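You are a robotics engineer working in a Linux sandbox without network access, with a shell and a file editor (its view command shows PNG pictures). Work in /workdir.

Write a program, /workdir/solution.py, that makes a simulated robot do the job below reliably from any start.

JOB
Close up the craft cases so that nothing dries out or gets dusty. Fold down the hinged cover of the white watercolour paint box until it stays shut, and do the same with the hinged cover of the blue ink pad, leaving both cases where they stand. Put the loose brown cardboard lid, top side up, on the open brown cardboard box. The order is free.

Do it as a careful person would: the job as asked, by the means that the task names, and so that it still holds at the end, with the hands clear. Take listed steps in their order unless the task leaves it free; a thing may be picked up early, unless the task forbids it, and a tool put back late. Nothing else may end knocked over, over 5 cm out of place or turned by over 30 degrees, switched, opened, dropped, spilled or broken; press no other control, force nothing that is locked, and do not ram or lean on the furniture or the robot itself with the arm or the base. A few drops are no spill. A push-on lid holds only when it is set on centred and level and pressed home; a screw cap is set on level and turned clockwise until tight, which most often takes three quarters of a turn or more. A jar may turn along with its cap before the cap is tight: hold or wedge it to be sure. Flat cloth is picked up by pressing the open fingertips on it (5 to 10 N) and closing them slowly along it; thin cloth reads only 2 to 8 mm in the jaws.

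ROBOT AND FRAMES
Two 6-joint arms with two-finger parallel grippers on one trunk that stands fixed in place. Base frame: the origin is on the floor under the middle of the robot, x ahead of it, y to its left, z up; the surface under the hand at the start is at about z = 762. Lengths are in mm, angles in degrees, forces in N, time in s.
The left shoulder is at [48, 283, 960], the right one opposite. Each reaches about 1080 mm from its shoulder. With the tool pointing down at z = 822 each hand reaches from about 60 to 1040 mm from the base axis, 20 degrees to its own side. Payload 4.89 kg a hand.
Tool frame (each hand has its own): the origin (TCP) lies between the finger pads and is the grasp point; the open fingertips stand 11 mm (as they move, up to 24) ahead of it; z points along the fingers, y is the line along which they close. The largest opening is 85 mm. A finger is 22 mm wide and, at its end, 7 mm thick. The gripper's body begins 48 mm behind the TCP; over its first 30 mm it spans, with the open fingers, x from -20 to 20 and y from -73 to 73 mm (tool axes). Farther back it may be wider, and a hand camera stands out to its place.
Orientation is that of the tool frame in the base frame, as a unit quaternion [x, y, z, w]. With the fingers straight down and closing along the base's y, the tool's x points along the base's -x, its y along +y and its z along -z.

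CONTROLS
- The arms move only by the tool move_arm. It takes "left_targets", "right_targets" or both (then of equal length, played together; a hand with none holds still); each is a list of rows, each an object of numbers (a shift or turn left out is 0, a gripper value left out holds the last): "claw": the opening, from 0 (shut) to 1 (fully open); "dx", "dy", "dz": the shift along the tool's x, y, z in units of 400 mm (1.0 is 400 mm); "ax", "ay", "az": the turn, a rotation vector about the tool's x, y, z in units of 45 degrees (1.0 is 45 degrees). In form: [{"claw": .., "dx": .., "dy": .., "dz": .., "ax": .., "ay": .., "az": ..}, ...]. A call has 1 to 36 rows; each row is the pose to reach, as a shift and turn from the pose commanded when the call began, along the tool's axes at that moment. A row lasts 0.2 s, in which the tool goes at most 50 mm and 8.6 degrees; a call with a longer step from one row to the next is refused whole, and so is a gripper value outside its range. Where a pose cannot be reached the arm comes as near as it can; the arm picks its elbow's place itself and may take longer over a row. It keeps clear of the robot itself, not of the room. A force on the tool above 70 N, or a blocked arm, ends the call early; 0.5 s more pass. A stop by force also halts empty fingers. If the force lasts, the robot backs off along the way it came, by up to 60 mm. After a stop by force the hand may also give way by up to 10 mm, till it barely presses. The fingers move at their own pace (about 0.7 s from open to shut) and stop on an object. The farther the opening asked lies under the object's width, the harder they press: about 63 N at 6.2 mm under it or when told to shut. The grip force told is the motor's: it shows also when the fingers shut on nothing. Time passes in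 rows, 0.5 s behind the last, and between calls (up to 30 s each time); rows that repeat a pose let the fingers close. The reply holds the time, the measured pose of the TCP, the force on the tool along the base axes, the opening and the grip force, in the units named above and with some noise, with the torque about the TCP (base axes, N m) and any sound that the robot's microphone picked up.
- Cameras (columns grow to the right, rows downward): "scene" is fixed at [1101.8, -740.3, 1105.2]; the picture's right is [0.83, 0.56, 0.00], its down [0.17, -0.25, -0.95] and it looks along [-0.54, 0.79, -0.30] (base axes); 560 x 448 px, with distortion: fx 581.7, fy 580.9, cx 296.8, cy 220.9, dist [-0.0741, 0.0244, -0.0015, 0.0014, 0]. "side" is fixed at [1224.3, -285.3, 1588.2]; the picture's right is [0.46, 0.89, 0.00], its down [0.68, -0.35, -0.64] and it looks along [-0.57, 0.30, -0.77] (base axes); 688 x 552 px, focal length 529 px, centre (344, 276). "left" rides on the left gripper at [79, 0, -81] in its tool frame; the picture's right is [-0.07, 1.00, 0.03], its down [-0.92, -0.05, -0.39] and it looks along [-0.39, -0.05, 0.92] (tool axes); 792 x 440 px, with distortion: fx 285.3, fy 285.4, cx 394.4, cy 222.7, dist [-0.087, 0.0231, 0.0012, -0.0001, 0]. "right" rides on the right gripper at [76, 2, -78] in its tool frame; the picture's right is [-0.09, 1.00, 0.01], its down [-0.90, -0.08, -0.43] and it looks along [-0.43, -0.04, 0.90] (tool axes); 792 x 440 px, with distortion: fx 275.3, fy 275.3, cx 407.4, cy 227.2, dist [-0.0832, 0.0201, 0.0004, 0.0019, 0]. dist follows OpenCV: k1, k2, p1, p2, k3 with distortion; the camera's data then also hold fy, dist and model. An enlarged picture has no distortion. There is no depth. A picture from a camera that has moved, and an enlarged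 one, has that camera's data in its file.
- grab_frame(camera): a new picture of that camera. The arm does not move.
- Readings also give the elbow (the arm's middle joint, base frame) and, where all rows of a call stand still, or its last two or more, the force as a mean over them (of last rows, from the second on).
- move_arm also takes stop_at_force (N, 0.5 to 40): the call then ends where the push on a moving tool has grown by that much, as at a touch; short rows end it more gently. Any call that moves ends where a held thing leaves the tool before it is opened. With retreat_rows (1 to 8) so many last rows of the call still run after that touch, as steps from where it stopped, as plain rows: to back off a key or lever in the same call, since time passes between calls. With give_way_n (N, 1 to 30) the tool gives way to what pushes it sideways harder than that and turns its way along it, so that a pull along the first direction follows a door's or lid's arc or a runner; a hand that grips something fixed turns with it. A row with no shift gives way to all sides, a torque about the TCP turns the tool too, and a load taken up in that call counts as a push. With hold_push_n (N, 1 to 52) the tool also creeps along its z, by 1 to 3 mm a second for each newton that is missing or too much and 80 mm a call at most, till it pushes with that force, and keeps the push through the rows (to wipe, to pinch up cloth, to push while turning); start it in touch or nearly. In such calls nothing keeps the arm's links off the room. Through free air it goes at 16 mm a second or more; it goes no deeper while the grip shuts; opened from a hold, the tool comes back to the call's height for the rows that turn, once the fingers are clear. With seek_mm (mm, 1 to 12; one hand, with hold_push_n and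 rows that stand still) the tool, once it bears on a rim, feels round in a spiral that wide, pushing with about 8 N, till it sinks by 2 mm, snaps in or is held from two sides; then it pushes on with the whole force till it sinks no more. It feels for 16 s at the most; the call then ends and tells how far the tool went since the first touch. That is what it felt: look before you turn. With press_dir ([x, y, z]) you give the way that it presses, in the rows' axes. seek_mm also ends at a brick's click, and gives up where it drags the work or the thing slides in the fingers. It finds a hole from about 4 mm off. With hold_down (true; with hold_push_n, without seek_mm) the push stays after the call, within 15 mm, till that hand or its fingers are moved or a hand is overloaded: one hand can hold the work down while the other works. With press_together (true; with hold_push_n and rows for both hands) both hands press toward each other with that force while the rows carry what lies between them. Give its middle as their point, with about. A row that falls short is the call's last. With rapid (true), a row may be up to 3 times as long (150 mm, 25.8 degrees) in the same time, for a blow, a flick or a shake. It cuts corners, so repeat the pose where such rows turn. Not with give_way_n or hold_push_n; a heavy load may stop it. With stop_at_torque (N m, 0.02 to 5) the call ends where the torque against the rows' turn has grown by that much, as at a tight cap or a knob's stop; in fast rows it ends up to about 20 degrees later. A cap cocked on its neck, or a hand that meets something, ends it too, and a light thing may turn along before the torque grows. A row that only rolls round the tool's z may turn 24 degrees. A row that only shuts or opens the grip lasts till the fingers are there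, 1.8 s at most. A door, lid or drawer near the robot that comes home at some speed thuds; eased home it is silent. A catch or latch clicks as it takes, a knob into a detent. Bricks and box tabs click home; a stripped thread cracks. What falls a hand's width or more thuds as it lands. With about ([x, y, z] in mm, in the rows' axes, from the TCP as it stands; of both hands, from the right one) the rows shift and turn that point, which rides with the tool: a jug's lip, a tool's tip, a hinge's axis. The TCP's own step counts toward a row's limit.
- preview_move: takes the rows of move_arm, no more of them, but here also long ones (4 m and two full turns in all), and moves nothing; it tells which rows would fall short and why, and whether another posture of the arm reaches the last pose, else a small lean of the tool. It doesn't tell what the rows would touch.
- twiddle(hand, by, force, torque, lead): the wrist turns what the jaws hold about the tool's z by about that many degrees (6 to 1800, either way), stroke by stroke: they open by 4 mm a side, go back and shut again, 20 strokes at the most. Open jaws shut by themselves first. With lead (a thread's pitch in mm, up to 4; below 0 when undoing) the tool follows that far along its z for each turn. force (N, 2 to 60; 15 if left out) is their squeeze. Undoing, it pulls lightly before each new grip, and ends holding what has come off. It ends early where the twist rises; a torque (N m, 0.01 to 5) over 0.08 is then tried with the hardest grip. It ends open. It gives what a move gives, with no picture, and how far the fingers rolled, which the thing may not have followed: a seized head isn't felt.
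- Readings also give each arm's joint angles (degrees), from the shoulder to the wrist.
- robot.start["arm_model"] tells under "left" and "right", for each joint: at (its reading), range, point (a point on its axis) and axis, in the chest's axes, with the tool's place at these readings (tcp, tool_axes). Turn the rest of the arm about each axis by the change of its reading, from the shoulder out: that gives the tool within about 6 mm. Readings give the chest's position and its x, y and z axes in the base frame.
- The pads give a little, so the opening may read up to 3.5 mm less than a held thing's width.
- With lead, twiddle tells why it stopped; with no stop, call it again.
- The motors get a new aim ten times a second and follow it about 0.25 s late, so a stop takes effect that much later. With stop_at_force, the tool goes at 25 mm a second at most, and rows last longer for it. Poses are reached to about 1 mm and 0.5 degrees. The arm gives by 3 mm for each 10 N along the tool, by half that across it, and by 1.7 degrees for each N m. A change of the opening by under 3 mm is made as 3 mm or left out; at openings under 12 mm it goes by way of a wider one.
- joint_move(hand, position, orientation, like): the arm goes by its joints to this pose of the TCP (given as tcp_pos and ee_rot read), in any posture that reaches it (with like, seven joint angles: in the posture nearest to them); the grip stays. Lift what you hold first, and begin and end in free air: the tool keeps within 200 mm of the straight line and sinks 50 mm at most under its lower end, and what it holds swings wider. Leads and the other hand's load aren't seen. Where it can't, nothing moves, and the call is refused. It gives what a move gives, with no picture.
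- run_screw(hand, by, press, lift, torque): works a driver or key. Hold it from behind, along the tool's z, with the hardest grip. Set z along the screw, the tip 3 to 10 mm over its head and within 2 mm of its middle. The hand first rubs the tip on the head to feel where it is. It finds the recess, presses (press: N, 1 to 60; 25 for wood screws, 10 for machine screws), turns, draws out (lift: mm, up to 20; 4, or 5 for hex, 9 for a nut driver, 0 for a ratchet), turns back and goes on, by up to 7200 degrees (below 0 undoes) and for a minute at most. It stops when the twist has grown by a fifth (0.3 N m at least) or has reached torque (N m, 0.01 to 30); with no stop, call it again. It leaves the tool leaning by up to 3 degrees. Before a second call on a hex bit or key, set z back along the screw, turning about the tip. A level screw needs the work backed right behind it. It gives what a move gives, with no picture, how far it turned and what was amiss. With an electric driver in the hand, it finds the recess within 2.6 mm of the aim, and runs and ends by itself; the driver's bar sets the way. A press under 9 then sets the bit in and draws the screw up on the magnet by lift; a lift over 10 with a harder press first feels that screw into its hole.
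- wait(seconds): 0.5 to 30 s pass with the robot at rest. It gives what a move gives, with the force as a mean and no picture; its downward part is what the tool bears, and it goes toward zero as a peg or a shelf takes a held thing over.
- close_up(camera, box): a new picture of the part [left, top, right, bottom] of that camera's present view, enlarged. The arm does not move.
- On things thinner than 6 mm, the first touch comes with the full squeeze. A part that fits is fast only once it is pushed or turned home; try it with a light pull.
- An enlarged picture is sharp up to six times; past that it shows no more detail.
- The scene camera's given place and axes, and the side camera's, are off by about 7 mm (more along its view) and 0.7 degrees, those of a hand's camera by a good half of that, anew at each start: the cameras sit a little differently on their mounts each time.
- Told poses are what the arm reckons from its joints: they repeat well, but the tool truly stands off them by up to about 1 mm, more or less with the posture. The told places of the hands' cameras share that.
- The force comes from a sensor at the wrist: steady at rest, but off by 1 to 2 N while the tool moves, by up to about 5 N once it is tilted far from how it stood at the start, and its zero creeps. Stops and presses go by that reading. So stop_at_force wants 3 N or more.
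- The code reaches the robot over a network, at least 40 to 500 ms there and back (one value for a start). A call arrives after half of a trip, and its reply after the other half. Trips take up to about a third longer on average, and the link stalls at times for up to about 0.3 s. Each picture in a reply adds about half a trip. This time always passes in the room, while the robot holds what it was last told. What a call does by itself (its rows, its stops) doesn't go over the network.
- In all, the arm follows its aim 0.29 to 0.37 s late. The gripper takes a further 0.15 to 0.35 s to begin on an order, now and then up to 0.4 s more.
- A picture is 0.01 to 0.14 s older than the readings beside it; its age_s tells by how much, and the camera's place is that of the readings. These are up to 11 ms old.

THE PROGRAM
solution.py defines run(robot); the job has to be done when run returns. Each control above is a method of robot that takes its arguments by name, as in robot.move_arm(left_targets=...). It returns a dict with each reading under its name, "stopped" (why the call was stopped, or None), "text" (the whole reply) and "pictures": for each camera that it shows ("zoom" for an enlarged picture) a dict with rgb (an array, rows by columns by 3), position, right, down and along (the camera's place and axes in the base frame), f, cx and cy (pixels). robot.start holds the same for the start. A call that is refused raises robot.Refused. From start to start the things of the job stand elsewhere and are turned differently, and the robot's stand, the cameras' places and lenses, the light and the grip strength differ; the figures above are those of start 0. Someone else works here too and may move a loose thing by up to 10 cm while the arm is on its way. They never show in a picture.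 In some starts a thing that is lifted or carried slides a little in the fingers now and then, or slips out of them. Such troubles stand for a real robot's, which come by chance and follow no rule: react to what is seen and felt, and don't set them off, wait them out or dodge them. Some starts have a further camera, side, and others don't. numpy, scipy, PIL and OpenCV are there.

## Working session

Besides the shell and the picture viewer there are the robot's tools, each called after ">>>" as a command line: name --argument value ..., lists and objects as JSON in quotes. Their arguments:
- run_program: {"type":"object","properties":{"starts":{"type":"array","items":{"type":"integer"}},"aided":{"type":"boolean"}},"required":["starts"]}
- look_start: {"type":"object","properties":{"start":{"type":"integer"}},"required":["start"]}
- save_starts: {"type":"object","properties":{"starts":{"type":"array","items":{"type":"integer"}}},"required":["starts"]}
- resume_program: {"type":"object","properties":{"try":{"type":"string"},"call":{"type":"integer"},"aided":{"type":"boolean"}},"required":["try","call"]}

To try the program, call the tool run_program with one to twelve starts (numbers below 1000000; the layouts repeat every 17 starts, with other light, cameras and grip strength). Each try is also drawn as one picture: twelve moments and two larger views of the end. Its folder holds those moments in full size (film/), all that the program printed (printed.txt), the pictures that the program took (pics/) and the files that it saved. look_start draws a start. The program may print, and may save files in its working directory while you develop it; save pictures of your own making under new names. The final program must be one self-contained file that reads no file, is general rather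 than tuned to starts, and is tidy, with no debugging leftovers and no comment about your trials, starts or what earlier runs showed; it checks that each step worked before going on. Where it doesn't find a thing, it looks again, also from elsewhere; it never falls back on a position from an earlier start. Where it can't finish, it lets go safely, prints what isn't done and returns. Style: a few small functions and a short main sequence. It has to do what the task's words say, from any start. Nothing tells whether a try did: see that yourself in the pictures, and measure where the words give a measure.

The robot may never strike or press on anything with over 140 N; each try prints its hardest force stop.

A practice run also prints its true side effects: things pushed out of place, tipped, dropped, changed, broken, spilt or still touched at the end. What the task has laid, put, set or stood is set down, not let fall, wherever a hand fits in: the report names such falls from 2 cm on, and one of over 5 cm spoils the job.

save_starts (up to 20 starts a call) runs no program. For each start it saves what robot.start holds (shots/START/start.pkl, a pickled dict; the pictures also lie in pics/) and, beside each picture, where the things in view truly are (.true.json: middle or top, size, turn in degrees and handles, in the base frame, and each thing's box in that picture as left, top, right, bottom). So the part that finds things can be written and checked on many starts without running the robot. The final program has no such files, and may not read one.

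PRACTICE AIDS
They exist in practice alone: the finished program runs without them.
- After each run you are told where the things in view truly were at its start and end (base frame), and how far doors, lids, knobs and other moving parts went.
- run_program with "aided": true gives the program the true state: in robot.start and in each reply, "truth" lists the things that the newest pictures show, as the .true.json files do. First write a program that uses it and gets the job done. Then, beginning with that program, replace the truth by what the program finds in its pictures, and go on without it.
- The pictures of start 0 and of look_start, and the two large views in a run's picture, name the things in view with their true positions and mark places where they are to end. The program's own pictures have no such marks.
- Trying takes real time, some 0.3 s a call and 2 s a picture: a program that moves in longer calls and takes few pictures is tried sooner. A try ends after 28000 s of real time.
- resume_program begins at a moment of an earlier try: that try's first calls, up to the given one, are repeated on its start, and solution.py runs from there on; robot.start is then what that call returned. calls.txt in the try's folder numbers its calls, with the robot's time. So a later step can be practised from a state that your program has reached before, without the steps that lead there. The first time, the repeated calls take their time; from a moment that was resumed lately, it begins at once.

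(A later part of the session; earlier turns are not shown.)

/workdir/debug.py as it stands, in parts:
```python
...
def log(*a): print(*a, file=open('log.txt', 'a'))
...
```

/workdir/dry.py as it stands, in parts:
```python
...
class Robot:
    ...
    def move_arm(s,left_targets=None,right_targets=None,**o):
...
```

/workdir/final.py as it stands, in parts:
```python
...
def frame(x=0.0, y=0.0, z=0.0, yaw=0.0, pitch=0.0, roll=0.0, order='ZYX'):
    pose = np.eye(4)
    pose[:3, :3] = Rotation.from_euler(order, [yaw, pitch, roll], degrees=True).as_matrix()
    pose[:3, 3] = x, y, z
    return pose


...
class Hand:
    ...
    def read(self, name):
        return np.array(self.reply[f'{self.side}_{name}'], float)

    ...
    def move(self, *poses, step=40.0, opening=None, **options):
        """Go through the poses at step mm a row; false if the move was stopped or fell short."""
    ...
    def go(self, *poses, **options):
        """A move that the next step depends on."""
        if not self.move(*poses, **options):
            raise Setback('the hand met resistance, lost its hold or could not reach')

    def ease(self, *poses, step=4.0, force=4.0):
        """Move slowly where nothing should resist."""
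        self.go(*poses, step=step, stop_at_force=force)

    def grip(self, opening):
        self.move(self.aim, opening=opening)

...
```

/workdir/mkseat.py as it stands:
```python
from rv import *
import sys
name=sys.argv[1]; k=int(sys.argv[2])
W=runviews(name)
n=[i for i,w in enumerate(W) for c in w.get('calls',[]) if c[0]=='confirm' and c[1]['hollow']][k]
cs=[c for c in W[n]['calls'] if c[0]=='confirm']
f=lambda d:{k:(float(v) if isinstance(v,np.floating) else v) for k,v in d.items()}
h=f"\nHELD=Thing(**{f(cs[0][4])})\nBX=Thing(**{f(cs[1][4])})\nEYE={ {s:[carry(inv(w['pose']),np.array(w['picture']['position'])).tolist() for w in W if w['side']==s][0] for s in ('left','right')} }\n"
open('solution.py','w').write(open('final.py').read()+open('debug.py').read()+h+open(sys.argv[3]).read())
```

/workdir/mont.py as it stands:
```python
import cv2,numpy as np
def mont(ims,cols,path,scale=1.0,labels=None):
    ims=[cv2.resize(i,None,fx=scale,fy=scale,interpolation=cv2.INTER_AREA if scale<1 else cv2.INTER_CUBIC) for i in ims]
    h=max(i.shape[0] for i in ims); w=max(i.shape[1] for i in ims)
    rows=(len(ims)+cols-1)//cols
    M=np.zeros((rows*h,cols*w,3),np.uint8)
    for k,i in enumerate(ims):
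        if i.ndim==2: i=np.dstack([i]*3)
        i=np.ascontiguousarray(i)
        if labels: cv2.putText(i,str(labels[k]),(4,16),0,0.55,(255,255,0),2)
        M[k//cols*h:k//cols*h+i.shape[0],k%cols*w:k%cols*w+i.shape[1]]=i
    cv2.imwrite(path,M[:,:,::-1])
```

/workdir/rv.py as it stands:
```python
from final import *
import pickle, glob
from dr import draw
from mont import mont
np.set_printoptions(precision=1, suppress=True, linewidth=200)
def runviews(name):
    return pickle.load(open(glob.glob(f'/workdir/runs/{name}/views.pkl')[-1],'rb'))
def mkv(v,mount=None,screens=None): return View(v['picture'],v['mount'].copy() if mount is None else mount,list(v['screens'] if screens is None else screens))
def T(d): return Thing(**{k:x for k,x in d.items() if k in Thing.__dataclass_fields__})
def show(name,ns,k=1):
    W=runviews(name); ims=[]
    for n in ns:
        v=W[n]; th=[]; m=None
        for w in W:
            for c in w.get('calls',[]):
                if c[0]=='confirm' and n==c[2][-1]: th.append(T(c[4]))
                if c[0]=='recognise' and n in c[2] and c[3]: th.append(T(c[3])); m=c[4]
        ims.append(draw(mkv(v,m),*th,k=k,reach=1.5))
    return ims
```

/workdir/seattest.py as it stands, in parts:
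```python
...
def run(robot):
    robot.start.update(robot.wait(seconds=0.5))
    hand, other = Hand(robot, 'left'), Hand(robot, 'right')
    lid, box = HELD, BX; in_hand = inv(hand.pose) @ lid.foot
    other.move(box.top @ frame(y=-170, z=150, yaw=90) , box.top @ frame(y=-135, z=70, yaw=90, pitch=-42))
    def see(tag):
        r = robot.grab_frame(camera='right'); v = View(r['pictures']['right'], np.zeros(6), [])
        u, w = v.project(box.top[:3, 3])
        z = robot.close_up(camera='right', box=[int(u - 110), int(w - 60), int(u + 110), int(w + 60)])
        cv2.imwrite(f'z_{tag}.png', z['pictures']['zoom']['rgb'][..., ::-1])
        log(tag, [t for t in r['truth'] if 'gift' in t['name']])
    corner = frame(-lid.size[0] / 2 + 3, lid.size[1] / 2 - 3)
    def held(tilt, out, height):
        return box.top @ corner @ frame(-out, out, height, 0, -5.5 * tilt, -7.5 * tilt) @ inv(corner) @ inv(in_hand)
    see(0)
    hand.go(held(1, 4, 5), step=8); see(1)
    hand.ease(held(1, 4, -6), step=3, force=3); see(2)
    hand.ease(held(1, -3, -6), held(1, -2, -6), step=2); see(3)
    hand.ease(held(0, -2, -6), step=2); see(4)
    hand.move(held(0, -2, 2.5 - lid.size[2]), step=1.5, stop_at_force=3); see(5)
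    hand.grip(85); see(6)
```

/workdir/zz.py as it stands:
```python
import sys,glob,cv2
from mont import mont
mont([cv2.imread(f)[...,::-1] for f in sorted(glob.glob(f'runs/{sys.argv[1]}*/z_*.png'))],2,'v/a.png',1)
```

View /workdir/v/a.png

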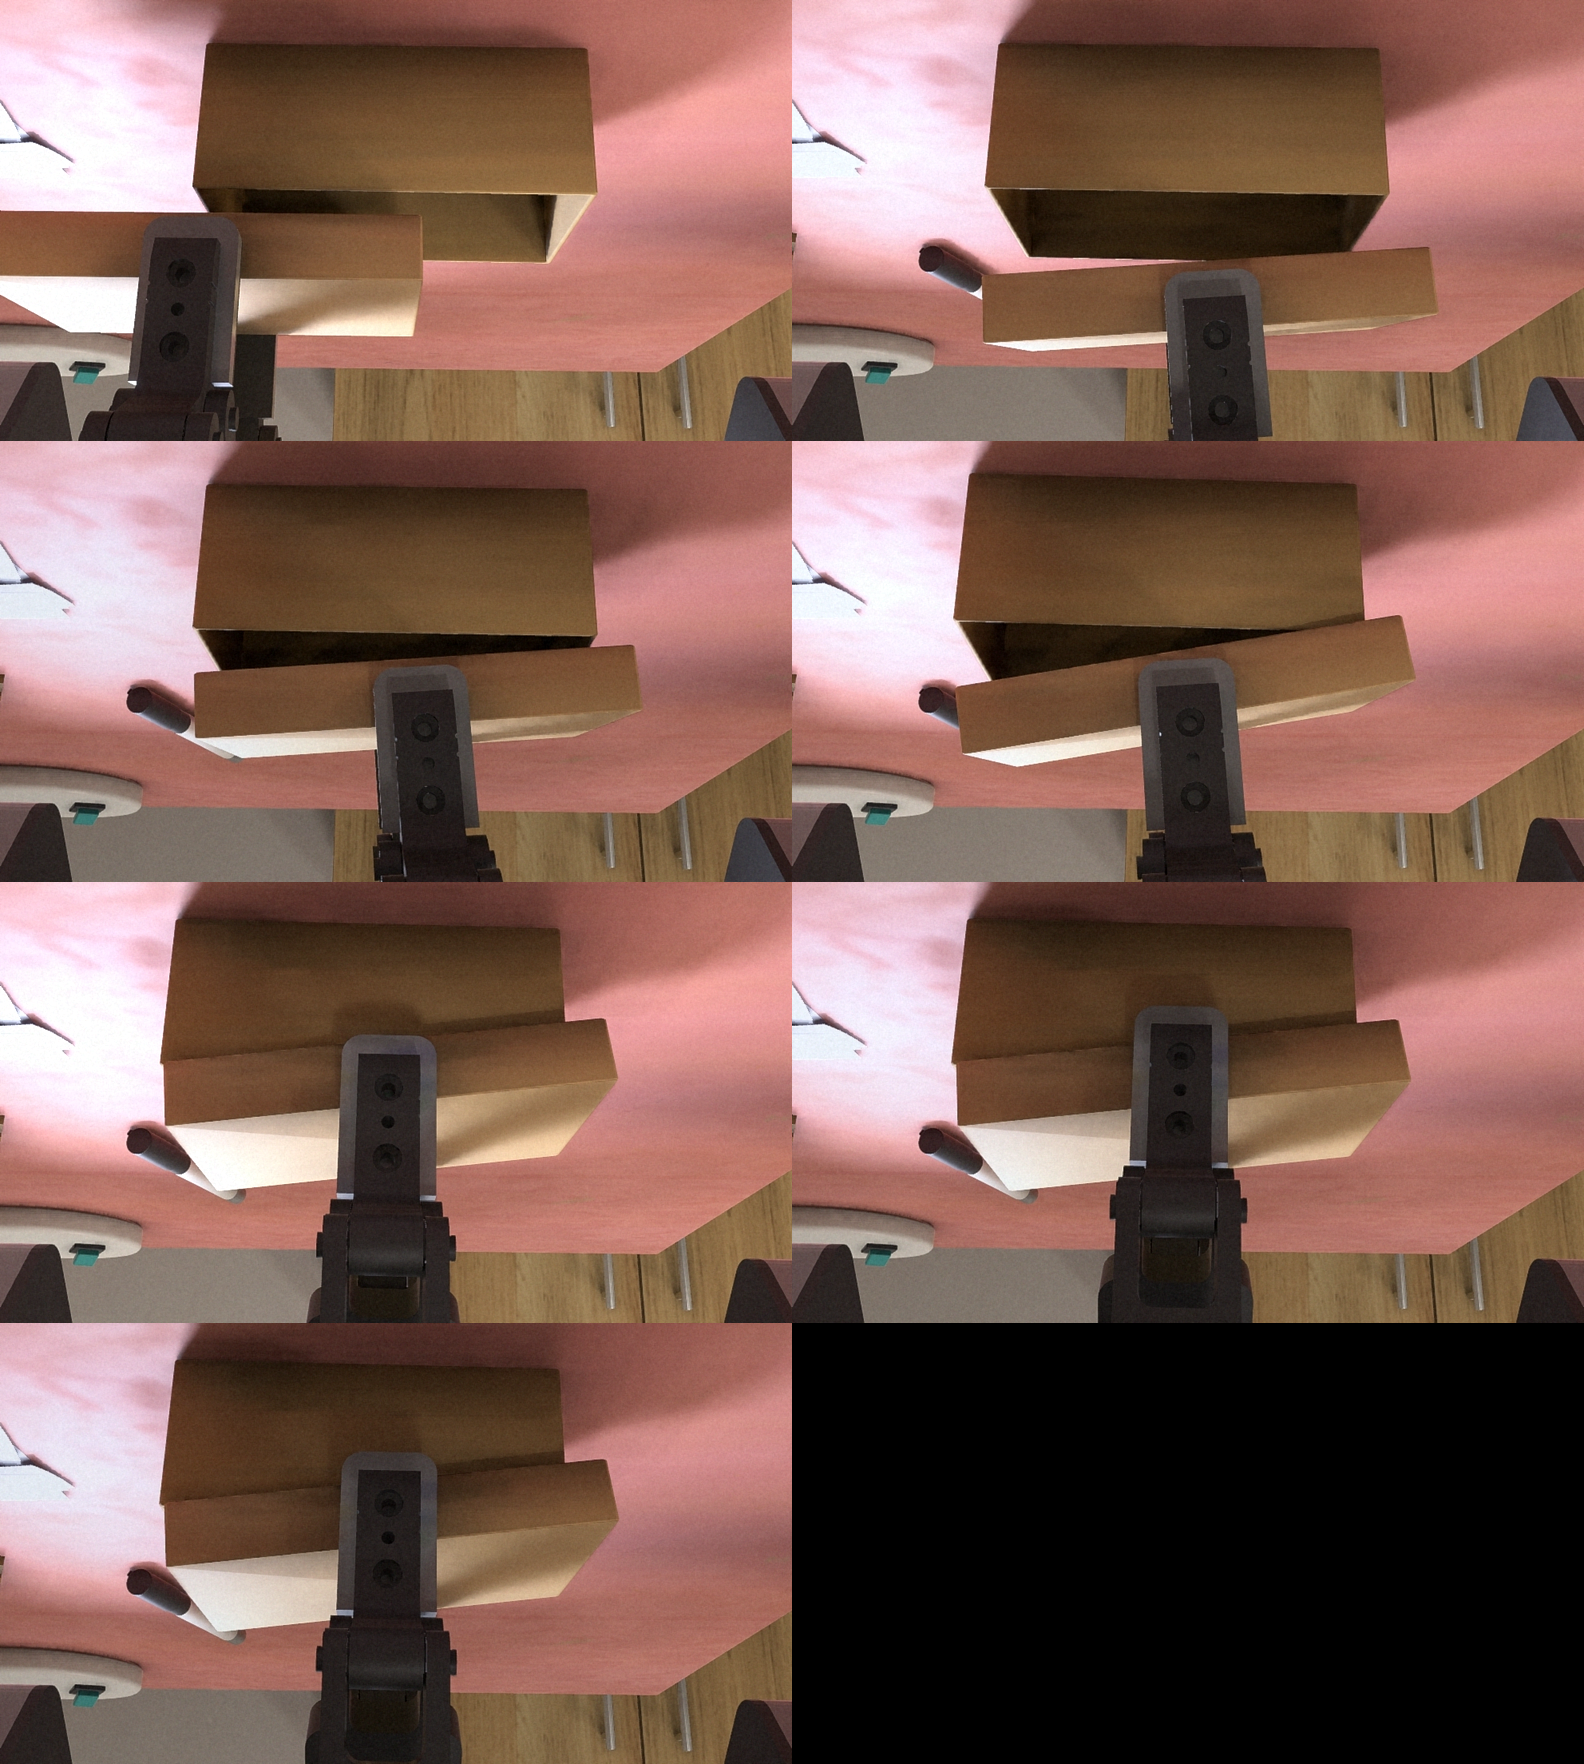

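```bash
cd /workdir && python - <<'E'
s=open('seattest.py').read()
i=s.index('    see(0)')
s=s[:i]+'''    def tr(tag): log(tag, [(t['centre'], t['yaw'], t['tilt'], t['foot_top_z']) for t in hand.reply['truth'] if 'gift' in t['name']], hand.read('moment'))
    hand.go(held(1, 4, 5), step=8)
    hand.ease(held(1, 4, -6), step=3, force=3); tr(4)
    for o in (3, 2, 1, 0, -1, -2, -3, -4, -5, -6):
        hand.ease(held(1, o, -6), step=2); tr(o)
    see(0)
'''
open('seattest2.py','w').write(s)
E
python mkseat.py 035_start3400 0 seattest2.py
```

```text
(no output)
```

>>> resume_program --try "035_start3400" --call 126 --aided true

```text
start 3400: the program ran to its end; ended at 370 s after 16 calls; force stops 0; side effects: box lid is still touched; picture: runs/037_start3400/film.png
truly, at the start (base frame, mm): gift box lid middle [810.0, 427.0, 770.0], turned -83.0 degrees; gift box middle [818.0, 57.0, 782.0], turned -8.0 degrees; ink pad lid middle [832.0, -368.0, 805.0], turned to 100.2 degrees (shut 0.0, open 180.0); paint box lid middle [850.0, -119.0, 803.0], turned to 100.5 degrees (shut 0.0, open 180.0); ink pad middle [786.0, -364.0, 769.0], turned -95.0 degrees; paper circle middle [926.0, -526.0, 763.0], its own corners [[908.0, -506.0, 763.0], [905.0, -544.0, 763.0], [943.0, -547.0, 763.0], [946.0, -509.0, 763.0]], 100% lying open; glue cap middle [997.0, -452.0, 836.0], turned -95.0 degrees; paint box middle [806.0, -115.0, 768.0], turned -95.0 degrees; glue stick middle [997.0, -452.0, 805.0], turned -95.0 degrees
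truly, at the end (base frame, mm): gift box lid middle [820.0, 53.0, 812.0], turned -8.0 degrees; gift box middle [823.0, 52.0, 782.0], turned -8.0 degrees; ink pad lid middle [787.0, -364.0, 776.0], turned to -0.0 degrees (shut 0.0, open 180.0); paint box lid middle [809.0, -115.0, 776.0], turned to -0.0 degrees (shut 0.0, open 180.0); paint box middle [811.0, -115.0, 768.0], turned -95.0 degrees; pen cap middle [959.0, 229.0, 768.0], turned -176.0 degrees; folded paper strip middle [1029.0, -116.0, 766.0], its own corners [[920.0, -134.0, 763.0], [1074.0, -126.0, 765.0], [1108.0, -95.0, 766.0], [921.0, -106.0, 763.0]], 94% lying open; paper strip middle [1084.0, 21.0, 763.0], its own corners [[1232.0, -3.0, 764.0], [944.0, 70.0, 765.0], [937.0, 44.0, 764.0], [1224.0, -28.0, 764.0]], 100% lying open; peg's sprung half middle [1037.0, 210.0, 774.0], turned to -0.0 degrees (shut 0.0, open 14.0); paper strip middle [1088.0, 30.0, 763.0], its own corners [[1237.0, 28.0, 765.0], [941.0, 55.0, 763.0], [939.0, 29.0, 764.0], [1235.0, 7.0, 765.0]], 100% lying open; clothes peg middle [1041.0, 216.0, 767.0], turned -123.0 degrees; paper strip middle [1093.0, 84.0, 763.0], its own corners [[1242.0, 81.0, 764.0], [946.0, 110.0, 764.0], [944.0, 84.0, 764.0], [1240.0, 58.0, 763.0]], 100% lying open; paper strip middle [1088.0, 95.0, 763.0], its own corners [[1234.0, 113.0, 764.0], [939.0, 99.0, 764.0], [941.0, 73.0, 765.0], [1238.0, 86.0, 763.0]], 100% lying open; paper strip middle [1091.0, 58.0, 763.0], its own corners [[1240.0, 57.0, 764.0], [944.0, 83.0, 764.0], [942.0, 58.0, 763.0], [1237.0, 31.0, 763.0]], 100% lying open; felt pen middle [955.0, 283.0, 769.0], turned -176.0 degrees; paper strip middle [1089.0, 112.0, 763.0], its own corners [[1232.0, 149.0, 764.0], [943.0, 102.0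, 763.0], [947.0, 76.0, 763.0], [1236.0, 123.0, 763.0]], 100% lying open
truly, parts that move: ink pad lid turns from 0 (shut) to 180 (open) degrees: 100.2 at the start, -0 to 100.2 on the way, -0 at the end; paint box lid turns from 0 (shut) to 180 (open) degrees: 100.5 at the start, -0 to 100.5 on the way, -0 at the end; peg's sprung half turns from 0 (shut) to 14 (open) degrees: -0 at the start, -0 to -0 on the way, -0 at the end
```

```bash
cd /workdir && cut -c1-220 runs/037_start3400/log.txt
```

```text
   mv r 350.6 [799.3 -75.4 872.4  81.5 -42.1  -0.1] err [ 2.1 -0.2  1.3] F [1.5 0.7 1.3] o None 85.3 0.1   
   mv l 353.1 [813.2  65.4 832.6  -8.3  -4.9  -7.1] err [0.3 0.4 0.1] F [ 0.7 -1.1  0.2] o None 77.9 0.6   
   mv l 355.0 [812.8  65.1 822.1  -8.3  -5.   -7.6] err [-0.  -0.   0.6] F [ 0.8 -0.5  0.7] o None 77.9 0.3   
4 [([813.0, 64.0, 812.0], -8.0, 9, [795.0, 830.0]), ([818.0, 57.0, 782.0], -8.0, 0, [762.0, 802.0])] [0.1 0.1 0. ]
   mv l 356.3 [814.   64.3 821.1  -8.8  -5.1  -7.6] err [ 0.2  0.5 -0.4] F [ 0.9 -1.   0. ] o None 77.9 0.9   
3 [([815.0, 63.0, 812.0], -8.0, 9, [794.0, 829.0]), ([818.0, 57.0, 782.0], -8.0, 0, [762.0, 802.0])] [0.2 0.1 0. ]
   mv l 357.5 [815.4  62.4 821.2  -8.8  -5.1  -7.4] err [ 0.9 -0.2 -0.4] F [ 0.6 -0.9 -0.7] o None 77.9 0.1   
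2 [([816.0, 61.0, 812.0], -8.0, 9, [794.0, 829.0]), ([818.0, 57.0, 782.0], -8.0, 0, [762.0, 802.0])] [ 0.1  0.1 -0. ]
   mv l 358.8 [815.4  61.6 821.4  -8.8  -5.1  -7.4] err [-0.  -0.  -0.1] F [ 0.4 -1.2 -0.3] o None 77.9 0.1   
1 [([816.0, 60.0, 812.0], -8.0, 9, [794.0, 830.0]), ([818.0, 57.0, 782.0], -8.0, 0, [762.0, 802.0])] [0.2 0.1 0. ]
   mv l 360.3 [816.5  60.7 821.2  -8.7  -5.4  -7.4] err [ 0.2  0.3 -0.3] F [ 0.8 -1.1 -0.2] o None 77.9 0.3   
0 [([817.0, 59.0, 812.0], -8.0, 9, [794.0, 830.0]), ([818.0, 57.0, 782.0], -8.0, 0, [762.0, 802.0])] [0.2 0.1 0. ]
   mv l 361.6 [816.9  58.9 822.   -8.7  -5.4  -7.4] err [-0.1 -0.5  0.4] F [ 0.7 -1.1 -0.4] o None 77.9 0.3   
-1 [([817.0, 58.0, 812.0], -8.0, 9, [794.0, 830.0]), ([818.0, 57.0, 782.0], -8.0, 0, [762.0, 802.0])] [0.2 0.1 0. ]
   mv l 362.9 [818.   58.1 821.8  -8.7  -5.4  -7.4] err [ 0.1 -0.1  0.2] F [ 0.5 -0.5 -0.3] o None 77.9 0.3   
-2 [([818.0, 57.0, 812.0], -8.0, 9, [794.0, 830.0]), ([819.0, 56.0, 782.0], -8.0, 0, [762.0, 802.0])] [0.1 0.1 0. ]
   mv l 364.1 [819.1  57.3 821.9  -8.7  -5.4  -7.4] err [0.3 0.2 0.4] F [ 0.9 -0.1 -0.9] o None 77.9 0.2   
-3 [([820.0, 56.0, 812.0], -9.0, 9, [795.0, 830.0]), ([820.0, 55.0, 782.0], -9.0, 0, [762.0, 802.0])] [ 0.   0.1 -0. ]
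   mv l 365.4 [819.6  56.3 821.6  -8.4  -5.2  -7.4] err [-0.1  0.3  0.1] F [ 1.1 -0.9  0.2] o None 78.5 0.5   
-4 [([818.0, 55.0, 811.0], -7.0, 13, [789.0, 834.0]), ([821.0, 53.0, 782.0], -8.0, 0, [762.0, 802.0])] [ 0.1  0.2 -0. ]
   mv l 366.8 [820.5  54.5 821.4  -8.4  -5.2  -7.4] err [ 0.1 -0.3 -0.2] F [ 0.8 -0.5  0.3] o None 78.5 0.8   
-5 [([819.0, 53.0, 812.0], -8.0, 13, [789.0, 834.0]), ([822.0, 53.0, 782.0], -8.0, 0, [762.0, 803.0])] [ 0.1  0.1 -0. ]
   mv l 368.1 [821.8  54.  821.6  -8.4  -5.2  -7.4] err [0.5 0.4 0.1] F [ 0.9 -0.9 -0.4] o None 78.5 0.1   
-6 [([820.0, 53.0, 812.0], -8.0, 13, [789.0, 834.0]), ([823.0, 52.0, 782.0], -8.0, 0, [762.0, 802.0])] [ 0.1  0.1 -0. ]
0 [{'name': 'gift box lid', 'centre': [820.0, 53.0, 811.0], 'size': [108.0, 78.0, 16.0], 'yaw': -8.0, 'tilt': 13, 'foot_top_z': [789.0, 834.0]}, {'name': 'gift box', 'centre': [823.0, 52.0, 782.0], 'size': [100.0, 70.0, 
```

```bash
cd /workdir && grep -n "416\.[0-9] s" runs/035_start3400/calls.txt; python mkseat.py 035_start3400 1 seattest.py
```

```text
160:160 416.3 s move_arm
161:161 416.7 s grab_frame
```

>>> resume_program --try "035_start3400" --call 160 --aided true

```text
start 3400: the program ran to its end; ended at 446 s after 22 calls; force stops 0; side effects: the hand isn't clear of box lid; picture: runs/038_start3400/film.png
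truly, at the start (base frame, mm): gift box lid middle [810.0, 427.0, 770.0], turned -83.0 degrees; gift box middle [818.0, 57.0, 782.0], turned -8.0 degrees; ink pad lid middle [832.0, -368.0, 805.0], turned to 100.2 degrees (shut 0.0, open 180.0); paint box lid middle [850.0, -119.0, 803.0], turned to 100.5 degrees (shut 0.0, open 180.0); ink pad middle [786.0, -364.0, 769.0], turned -95.0 degrees; paper circle middle [926.0, -526.0, 763.0], its own corners [[908.0, -506.0, 763.0], [905.0, -544.0, 763.0], [943.0, -547.0, 763.0], [946.0, -509.0, 763.0]], 100% lying open; glue cap middle [997.0, -452.0, 836.0], turned -95.0 degrees; paint box middle [806.0, -115.0, 768.0], turned -95.0 degrees; glue stick middle [997.0, -452.0, 805.0], turned -95.0 degrees
truly, at the end (base frame, mm): gift box lid middle [858.0, 47.0, 800.0], turned -8.0 degrees; gift box middle [816.0, 54.0, 782.0], turned -7.0 degrees; ink pad lid middle [787.0, -364.0, 776.0], turned to -0.0 degrees (shut 0.0, open 180.0); paint box lid middle [809.0, -115.0, 776.0], turned to -0.0 degrees (shut 0.0, open 180.0); paint box middle [811.0, -115.0, 768.0], turned -95.0 degrees; pen cap middle [959.0, 229.0, 768.0], turned -176.0 degrees; folded paper strip middle [1029.0, -116.0, 766.0], its own corners [[920.0, -134.0, 763.0], [1074.0, -126.0, 765.0], [1108.0, -95.0, 766.0], [921.0, -106.0, 763.0]], 94% lying open; paper strip middle [1084.0, 21.0, 763.0], its own corners [[1232.0, -3.0, 764.0], [944.0, 70.0, 765.0], [937.0, 44.0, 764.0], [1224.0, -28.0, 764.0]], 100% lying open; paper strip middle [1088.0, 30.0, 763.0], its own corners [[1237.0, 28.0, 765.0], [941.0, 55.0, 763.0], [939.0, 29.0, 764.0], [1235.0, 7.0, 765.0]], 100% lying open; peg's sprung half middle [1037.0, 210.0, 774.0], turned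 to -0.0 degrees (shut 0.0, open 14.0); clothes peg middle [1041.0, 216.0, 767.0], turned -123.0 degrees; paper strip middle [1093.0, 84.0, 763.0], its own corners [[1242.0, 81.0, 764.0], [946.0, 110.0, 764.0], [944.0, 84.0, 764.0], [1240.0, 58.0, 763.0]], 100% lying open; paper strip middle [1088.0, 95.0, 763.0], its own corners [[1234.0, 113.0, 764.0], [939.0, 99.0, 764.0], [941.0, 73.0, 765.0], [1238.0, 86.0, 763.0]], 100% lying open; paper strip middle [1091.0, 58.0, 763.0], its own corners [[1240.0, 57.0, 764.0], [944.0, 83.0, 764.0], [942.0, 58.0, 763.0], [1237.0, 31.0, 763.0]], 100% lying open; felt pen middle [955.0, 283.0, 769.0], turned -176.0 degrees; paper strip middle [1089.0, 112.0, 763.0], its own corners [[1232.0, 149.0, 764.0], [943.0, 102.0, 763.0], [947.0, 76.0, 763.0], [1236.0, 123.0, 763.0]], 100% lying open
truly, parts that move: ink pad lid turns from 0 (shut) to 180 (open) degrees: 100.2 at the start, -0 to 100.2 on the way, -0 at the end; paint box lid turns from 0 (shut) to 180 (open) degrees: 100.5 at the start, -0 to 100.5 on the way, -0 at the end; peg's sprung half turns from 0 (shut) to 14 (open) degrees: -0 at the start, -0 to -0 on the way, -0 at the end
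```

```bash
cd /workdir && sed "s/'size': [^]]*\], //g; s/'name': //g" runs/038_start3400/log.txt | cut -c1-260; python zz.py 038; python -c "
import cv2; im=cv2.imread('/workdir/v/a.png'); cv2.imwrite('/workdir/v/a.png',cv2.resize(im,None,fx=.6,fy=.6,interpolation=cv2.INTER_AREA))"
```

```text
   mv r 423.0 [801.1 -77.6 870.   81.4 -42.2   0. ] err [1.8 0.2 1.1] F [1.8 1.7 1.7] o None 85.3 0.1   
0 [{'gift box lid', 'centre': [864.0, 51.0, 820.0], 'yaw': -8.0, 'tilt': 1, 'foot_top_z': [812.0, 829.0]}, {'gift box', 'centre': [820.0, 55.0, 782.0], 'yaw': -8.0, 'tilt': 0, 'foot_top_z': [762.0, 802.0]}]
   mv l 427.0 [815.6  63.3 830.5  -8.4  -4.8  -7.9] err [-0.5  0.7 -0.4] F [ 1.3 -0.9  0. ] o None 78.5 0.7   
1 [{'gift box lid', 'centre': [847.0, 55.0, 807.0], 'yaw': -10.0, 'tilt': 14, 'foot_top_z': [783.0, 831.0]}, {'gift box', 'centre': [815.0, 54.0, 782.0], 'yaw': -7.0, 'tilt': 0, 'foot_top_z': [762.0, 802.0]}]
   mv l 430.3 [815.7  62.9 820.   -8.4  -4.8  -7.9] err [-0.3  0.2  0.1] F [ 0.2 -1.1  1.2] o None 78.5 0.5   
2 [{'gift box lid', 'centre': [850.0, 55.0, 807.0], 'yaw': -11.0, 'tilt': 12, 'foot_top_z': [786.0, 828.0]}, {'gift box', 'centre': [815.0, 53.0, 782.0], 'yaw': -7.0, 'tilt': 0, 'foot_top_z': [762.0, 802.0]}]
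   mv l 433.9 [821.2  55.4 819.8  -8.4  -4.8  -7.9] err [ 0.2 -0.4 -0.3] F [ 0.5 -0.7  0.3] o None 77.9 0.3   
3 [{'gift box lid', 'centre': [854.0, 48.0, 804.0], 'yaw': -11.0, 'tilt': 14, 'foot_top_z': [781.0, 828.0]}, {'gift box', 'centre': [815.0, 52.0, 782.0], 'yaw': -7.0, 'tilt': 0, 'foot_top_z': [762.0, 802.0]}]
   mv l 437.8 [823.   52.7 810.2  -8.7   0.5  -0.5] err [-0.  -0.1 -0.3] F [ 0.9 -0.3  0.5] o None 77.9 0.1   
4 [{'gift box lid', 'centre': [858.0, 47.0, 800.0], 'yaw': -8.0, 'tilt': 12, 'foot_top_z': [781.0, 819.0]}, {'gift box', 'centre': [816.0, 54.0, 782.0], 'yaw': -7.0, 'tilt': 0, 'foot_top_z': [762.0, 802.0]}]
   mv l 441.4 [822.7  52.7 802.7  -8.7   0.5  -0.5] err [-0.3 -0.1 -0.2] F [-0.1 -0.9  0.7] o None 77.9 0.0   
5 [{'gift box lid', 'centre': [858.0, 47.0, 800.0], 'yaw': -8.0, 'tilt': 12, 'foot_top_z': [781.0, 819.0]}, {'gift box', 'centre': [816.0, 54.0, 782.0], 'yaw': -7.0, 'tilt': 0, 'foot_top_z': [762.0, 802.0]}]
   mv l 444.4 [822.7  52.5 802.9  -8.4   0.7  -0.2] err [-0.2 -0.3  0.1] F [ 0.6 -1.   0.9] o 85.0 85.3 0.1   
6 [{'gift box lid', 'centre': [858.0, 47.0, 800.0], 'yaw': -8.0, 'tilt': 12, 'foot_top_z': [781.0, 819.0]}, {'gift box', 'centre': [816.0, 54.0, 782.0], 'yaw': -7.0, 'tilt': 0, 'foot_top_z': [762.0, 802.0]}]
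```

View /workdir/v/a.png

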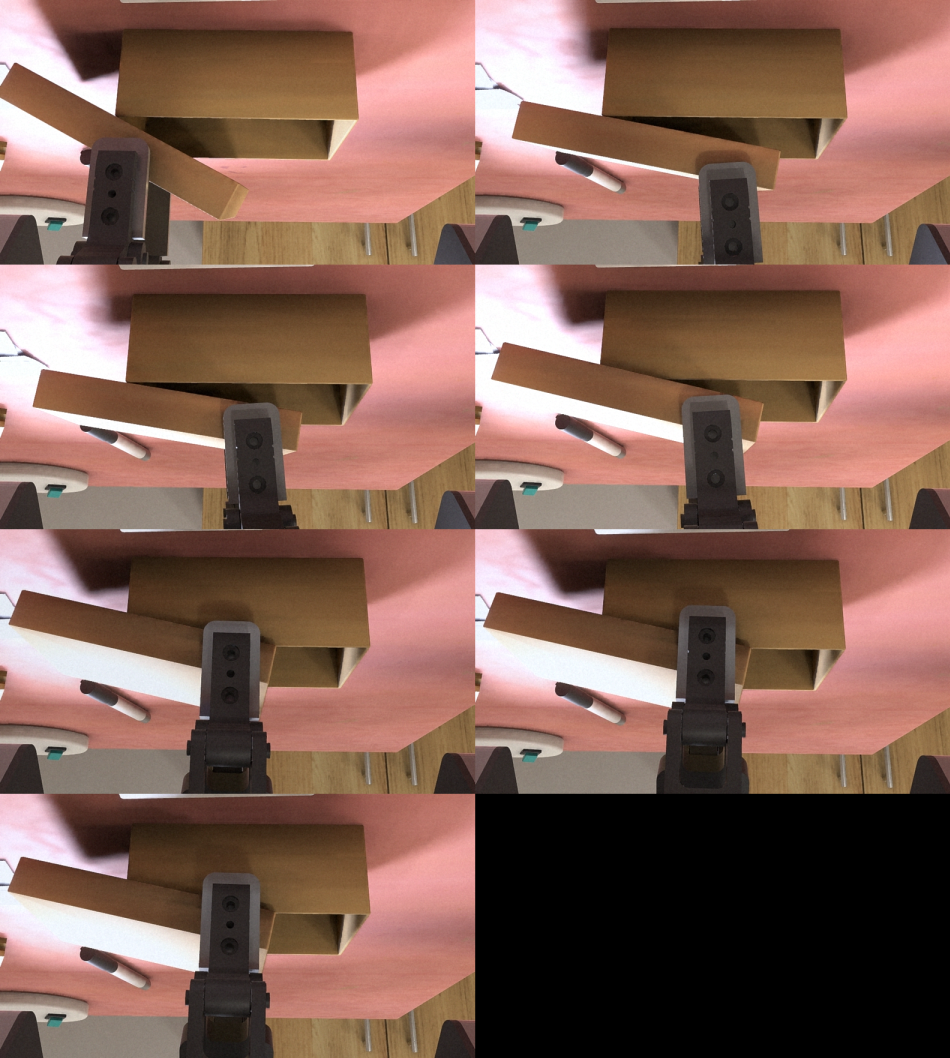

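```bash
cd /workdir && sed -n '102,115p;138,149p' runs/035_start3400/log.txt | sed 's/.* o /o /' | tr '\n' ';'; python - <<'E'
s=open('seattest.py').read()
i=s.index('    other.move')
s=s[:i]+'''    def tr(): 
        t = [t for t in hand.reply['truth'] if t['name'] == 'gift box lid'][0]
        return t['centre'], t['yaw'], t['tilt']
    spot = frame(700, 300, 762.3, -8)
    hand.move(spot @ frame(z=47) @ inv(in_hand), step=25); hand.move(spot @ inv(in_hand), step=8); hand.grip(85)
    for o in (77.1, 76.85, 76.6, 77.1, 76.85, 76.6):
        c, yaw, _ = tr(); top = frame(c[0], c[1], 780.3, yaw)
        hand.move(top, step=5); hand.grip(o + 3.2); hand.grip(o); hand.move(top @ frame(z=25), step=10)
        last = None; fs = []
        for i in range(25):
            hand.reply = robot.move_arm(left_targets=[{}] * 6); fs.append(hand.reply['left_finger_force'])
            if tr() != last: last = tr(); log('HOLD', o, hand.reply['time'], last, hand.reply['left_opening'], hand.reply['stopped'])
        log('HOLD force', np.mean(fs), hand.reply['time'])
        hand.move(top, step=8); hand.grip(85)
'''
open('seattest3.py','w').write(s)
E
python mkseat.py 035_start3400 0 seattest3.py
```

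```text
o 81.77 82.3 0.0   ;o 78.57 79.2 0.1   ;o 81.52 82.3 0.1   ;o 78.32 78.5 0.0   ;o 81.27 81.3 0.1   ;o 78.07 78.5 0.0   ;o 81.02 81.3 0.0   ;o 77.82 78.5 0.0   ;o 80.77 81.3 0.0   ;o 77.57 78.5 0.0   ;o 80.52 81.3 0.1   ;o 77.32 77.9 1.1   ;o 80.27 80.9 0.0   ;o 77.07 77.9 0.3   ;o 82.2 84.7 0.0   ;o 79.0 78.9 0.1   ;o 81.95 81.9 0.1   ;o 78.75 78.9 0.0   ;o 81.7 81.9 0.0   ;o 78.5 78.9 0.0   ;o 81.45 81.9 0.1   ;o 78.25 78.9 0.1   ;o 81.2 81.9 0.1   ;o 78.0 77.9 0.7   ;o 80.95 81.3 0.0   ;o 77.75 77.9 0.2   ;
```

>>> resume_program --try "035_start3400" --call 126 --aided true

```text
start 3400: the program ran to its end; ended at 755 s after 190 calls; force stops 0; side effects: the hand isn't clear of box lid; picture: runs/039_start3400/film.png
truly, at the start (base frame, mm): gift box lid middle [810.0, 427.0, 770.0], turned -83.0 degrees; gift box middle [818.0, 57.0, 782.0], turned -8.0 degrees; ink pad lid middle [832.0, -368.0, 805.0], turned to 100.2 degrees (shut 0.0, open 180.0); paint box lid middle [850.0, -119.0, 803.0], turned to 100.5 degrees (shut 0.0, open 180.0); ink pad middle [786.0, -364.0, 769.0], turned -95.0 degrees; paper circle middle [926.0, -526.0, 763.0], its own corners [[908.0, -506.0, 763.0], [905.0, -544.0, 763.0], [943.0, -547.0, 763.0], [946.0, -509.0, 763.0]], 100% lying open; glue cap middle [997.0, -452.0, 836.0], turned -95.0 degrees; paint box middle [806.0, -115.0, 768.0], turned -95.0 degrees; glue stick middle [997.0, -452.0, 805.0], turned -95.0 degrees
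truly, at the end (base frame, mm): gift box lid middle [698.0, 300.0, 770.0], turned -9.0 degrees; gift box middle [818.0, 57.0, 782.0], turned -8.0 degrees; ink pad lid middle [787.0, -364.0, 776.0], turned to -0.0 degrees (shut 0.0, open 180.0); paint box lid middle [809.0, -115.0, 776.0], turned to -0.0 degrees (shut 0.0, open 180.0); felt pen middle [955.0, 283.0, 769.0], turned -176.0 degrees; pen cap middle [959.0, 229.0, 768.0], turned -176.0 degrees; peg's sprung half middle [1037.0, 210.0, 774.0], turned to -0.0 degrees (shut 0.0, open 14.0); clothes peg middle [1041.0, 216.0, 767.0], turned -123.0 degrees; paint box middle [811.0, -115.0, 768.0], turned -95.0 degrees; paper strip middle [1089.0, 112.0, 763.0], its own corners [[1232.0, 149.0, 764.0], [943.0, 102.0, 763.0], [947.0, 76.0, 763.0], [1236.0, 123.0, 763.0]], 100% lying open; lamp switch middle [1100.0, 464.0, 790.0], turned to 12.0 degrees (shut -12.0, open 12.0); peg's sprung half middle [1135.0, 254.0, 774.0], turned to -0.0 degrees (shut 0.0, open 14.0); clothes peg middle [1132.0, 261.0, 767.0], turned -68.0 degrees; paper strip middle [1088.0, 95.0, 763.0], its own corners [[1234.0, 113.0, 764.0], [939.0, 99.0, 764.0], [941.0, 73.0, 765.0], [1238.0, 86.0, 763.0]], 100% lying open; paper strip middle [1093.0, 84.0, 763.0], its own corners [[1242.0, 81.0, 764.0], [946.0, 110.0, 764.0], [944.0, 84.0, 764.0], [1240.0, 58.0, 763.0]], 100% lying open; ink pad middle [788.0, -364.0, 769.0], turned -95.0 degrees
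truly, parts that move: ink pad lid turns from 0 (shut) to 180 (open) degrees: 100.2 at the start, -0 to 100.2 on the way, -0 at the end; paint box lid turns from 0 (shut) to 180 (open) degrees: 100.5 at the start, -0 to 100.5 on the way, -0 at the end; peg's sprung half turns from 0 (shut) to 14 (open) degrees: -0 at the start, -0 to -0 on the way, -0 at the end; peg's sprung half turns from 0 (shut) to 14 (open) degrees: -0 at the start, -0 to -0 on the way, -0 at the end; lamp switch turns from -12 (shut) to 12 (open) degrees: 12 at the start, 12 to 12 on the way, 12 at the end; peg's sprung half turns from 0 (shut) to 14 (open) degrees: -0 at the start, -0 to -0 on the way, -0 at the end
```

```bash
cd /workdir && grep HOLD runs/039_start3400/log.txt | cut -c1-200
```

```text
HOLD 77.1 361.8 ([698.0, 299.0, 795.0], -8.0, 0) 77.9 None
HOLD force 1.52 416.8
HOLD 76.85 429.2 ([699.0, 300.0, 795.0], -8.0, 1) 77.9 None
HOLD force 1.08 484.1
HOLD 76.6 496.1 ([699.0, 300.0, 777.0], -8.0, 0) 77.5 None
HOLD force 1.504 551.0
HOLD 77.1 562.4 ([698.0, 300.0, 795.0], -8.0, 0) 77.9 None
HOLD force 1.0959999999999999 617.2
HOLD 76.85 629.2 ([699.0, 300.0, 794.0], -8.0, 0) 77.9 None
HOLD force 0.94 684.1
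HOLD 76.6 696.5 ([698.0, 300.0, 795.0], -8.0, 0) 77.9 None
HOLD force 1.8159999999999998 751.4
```

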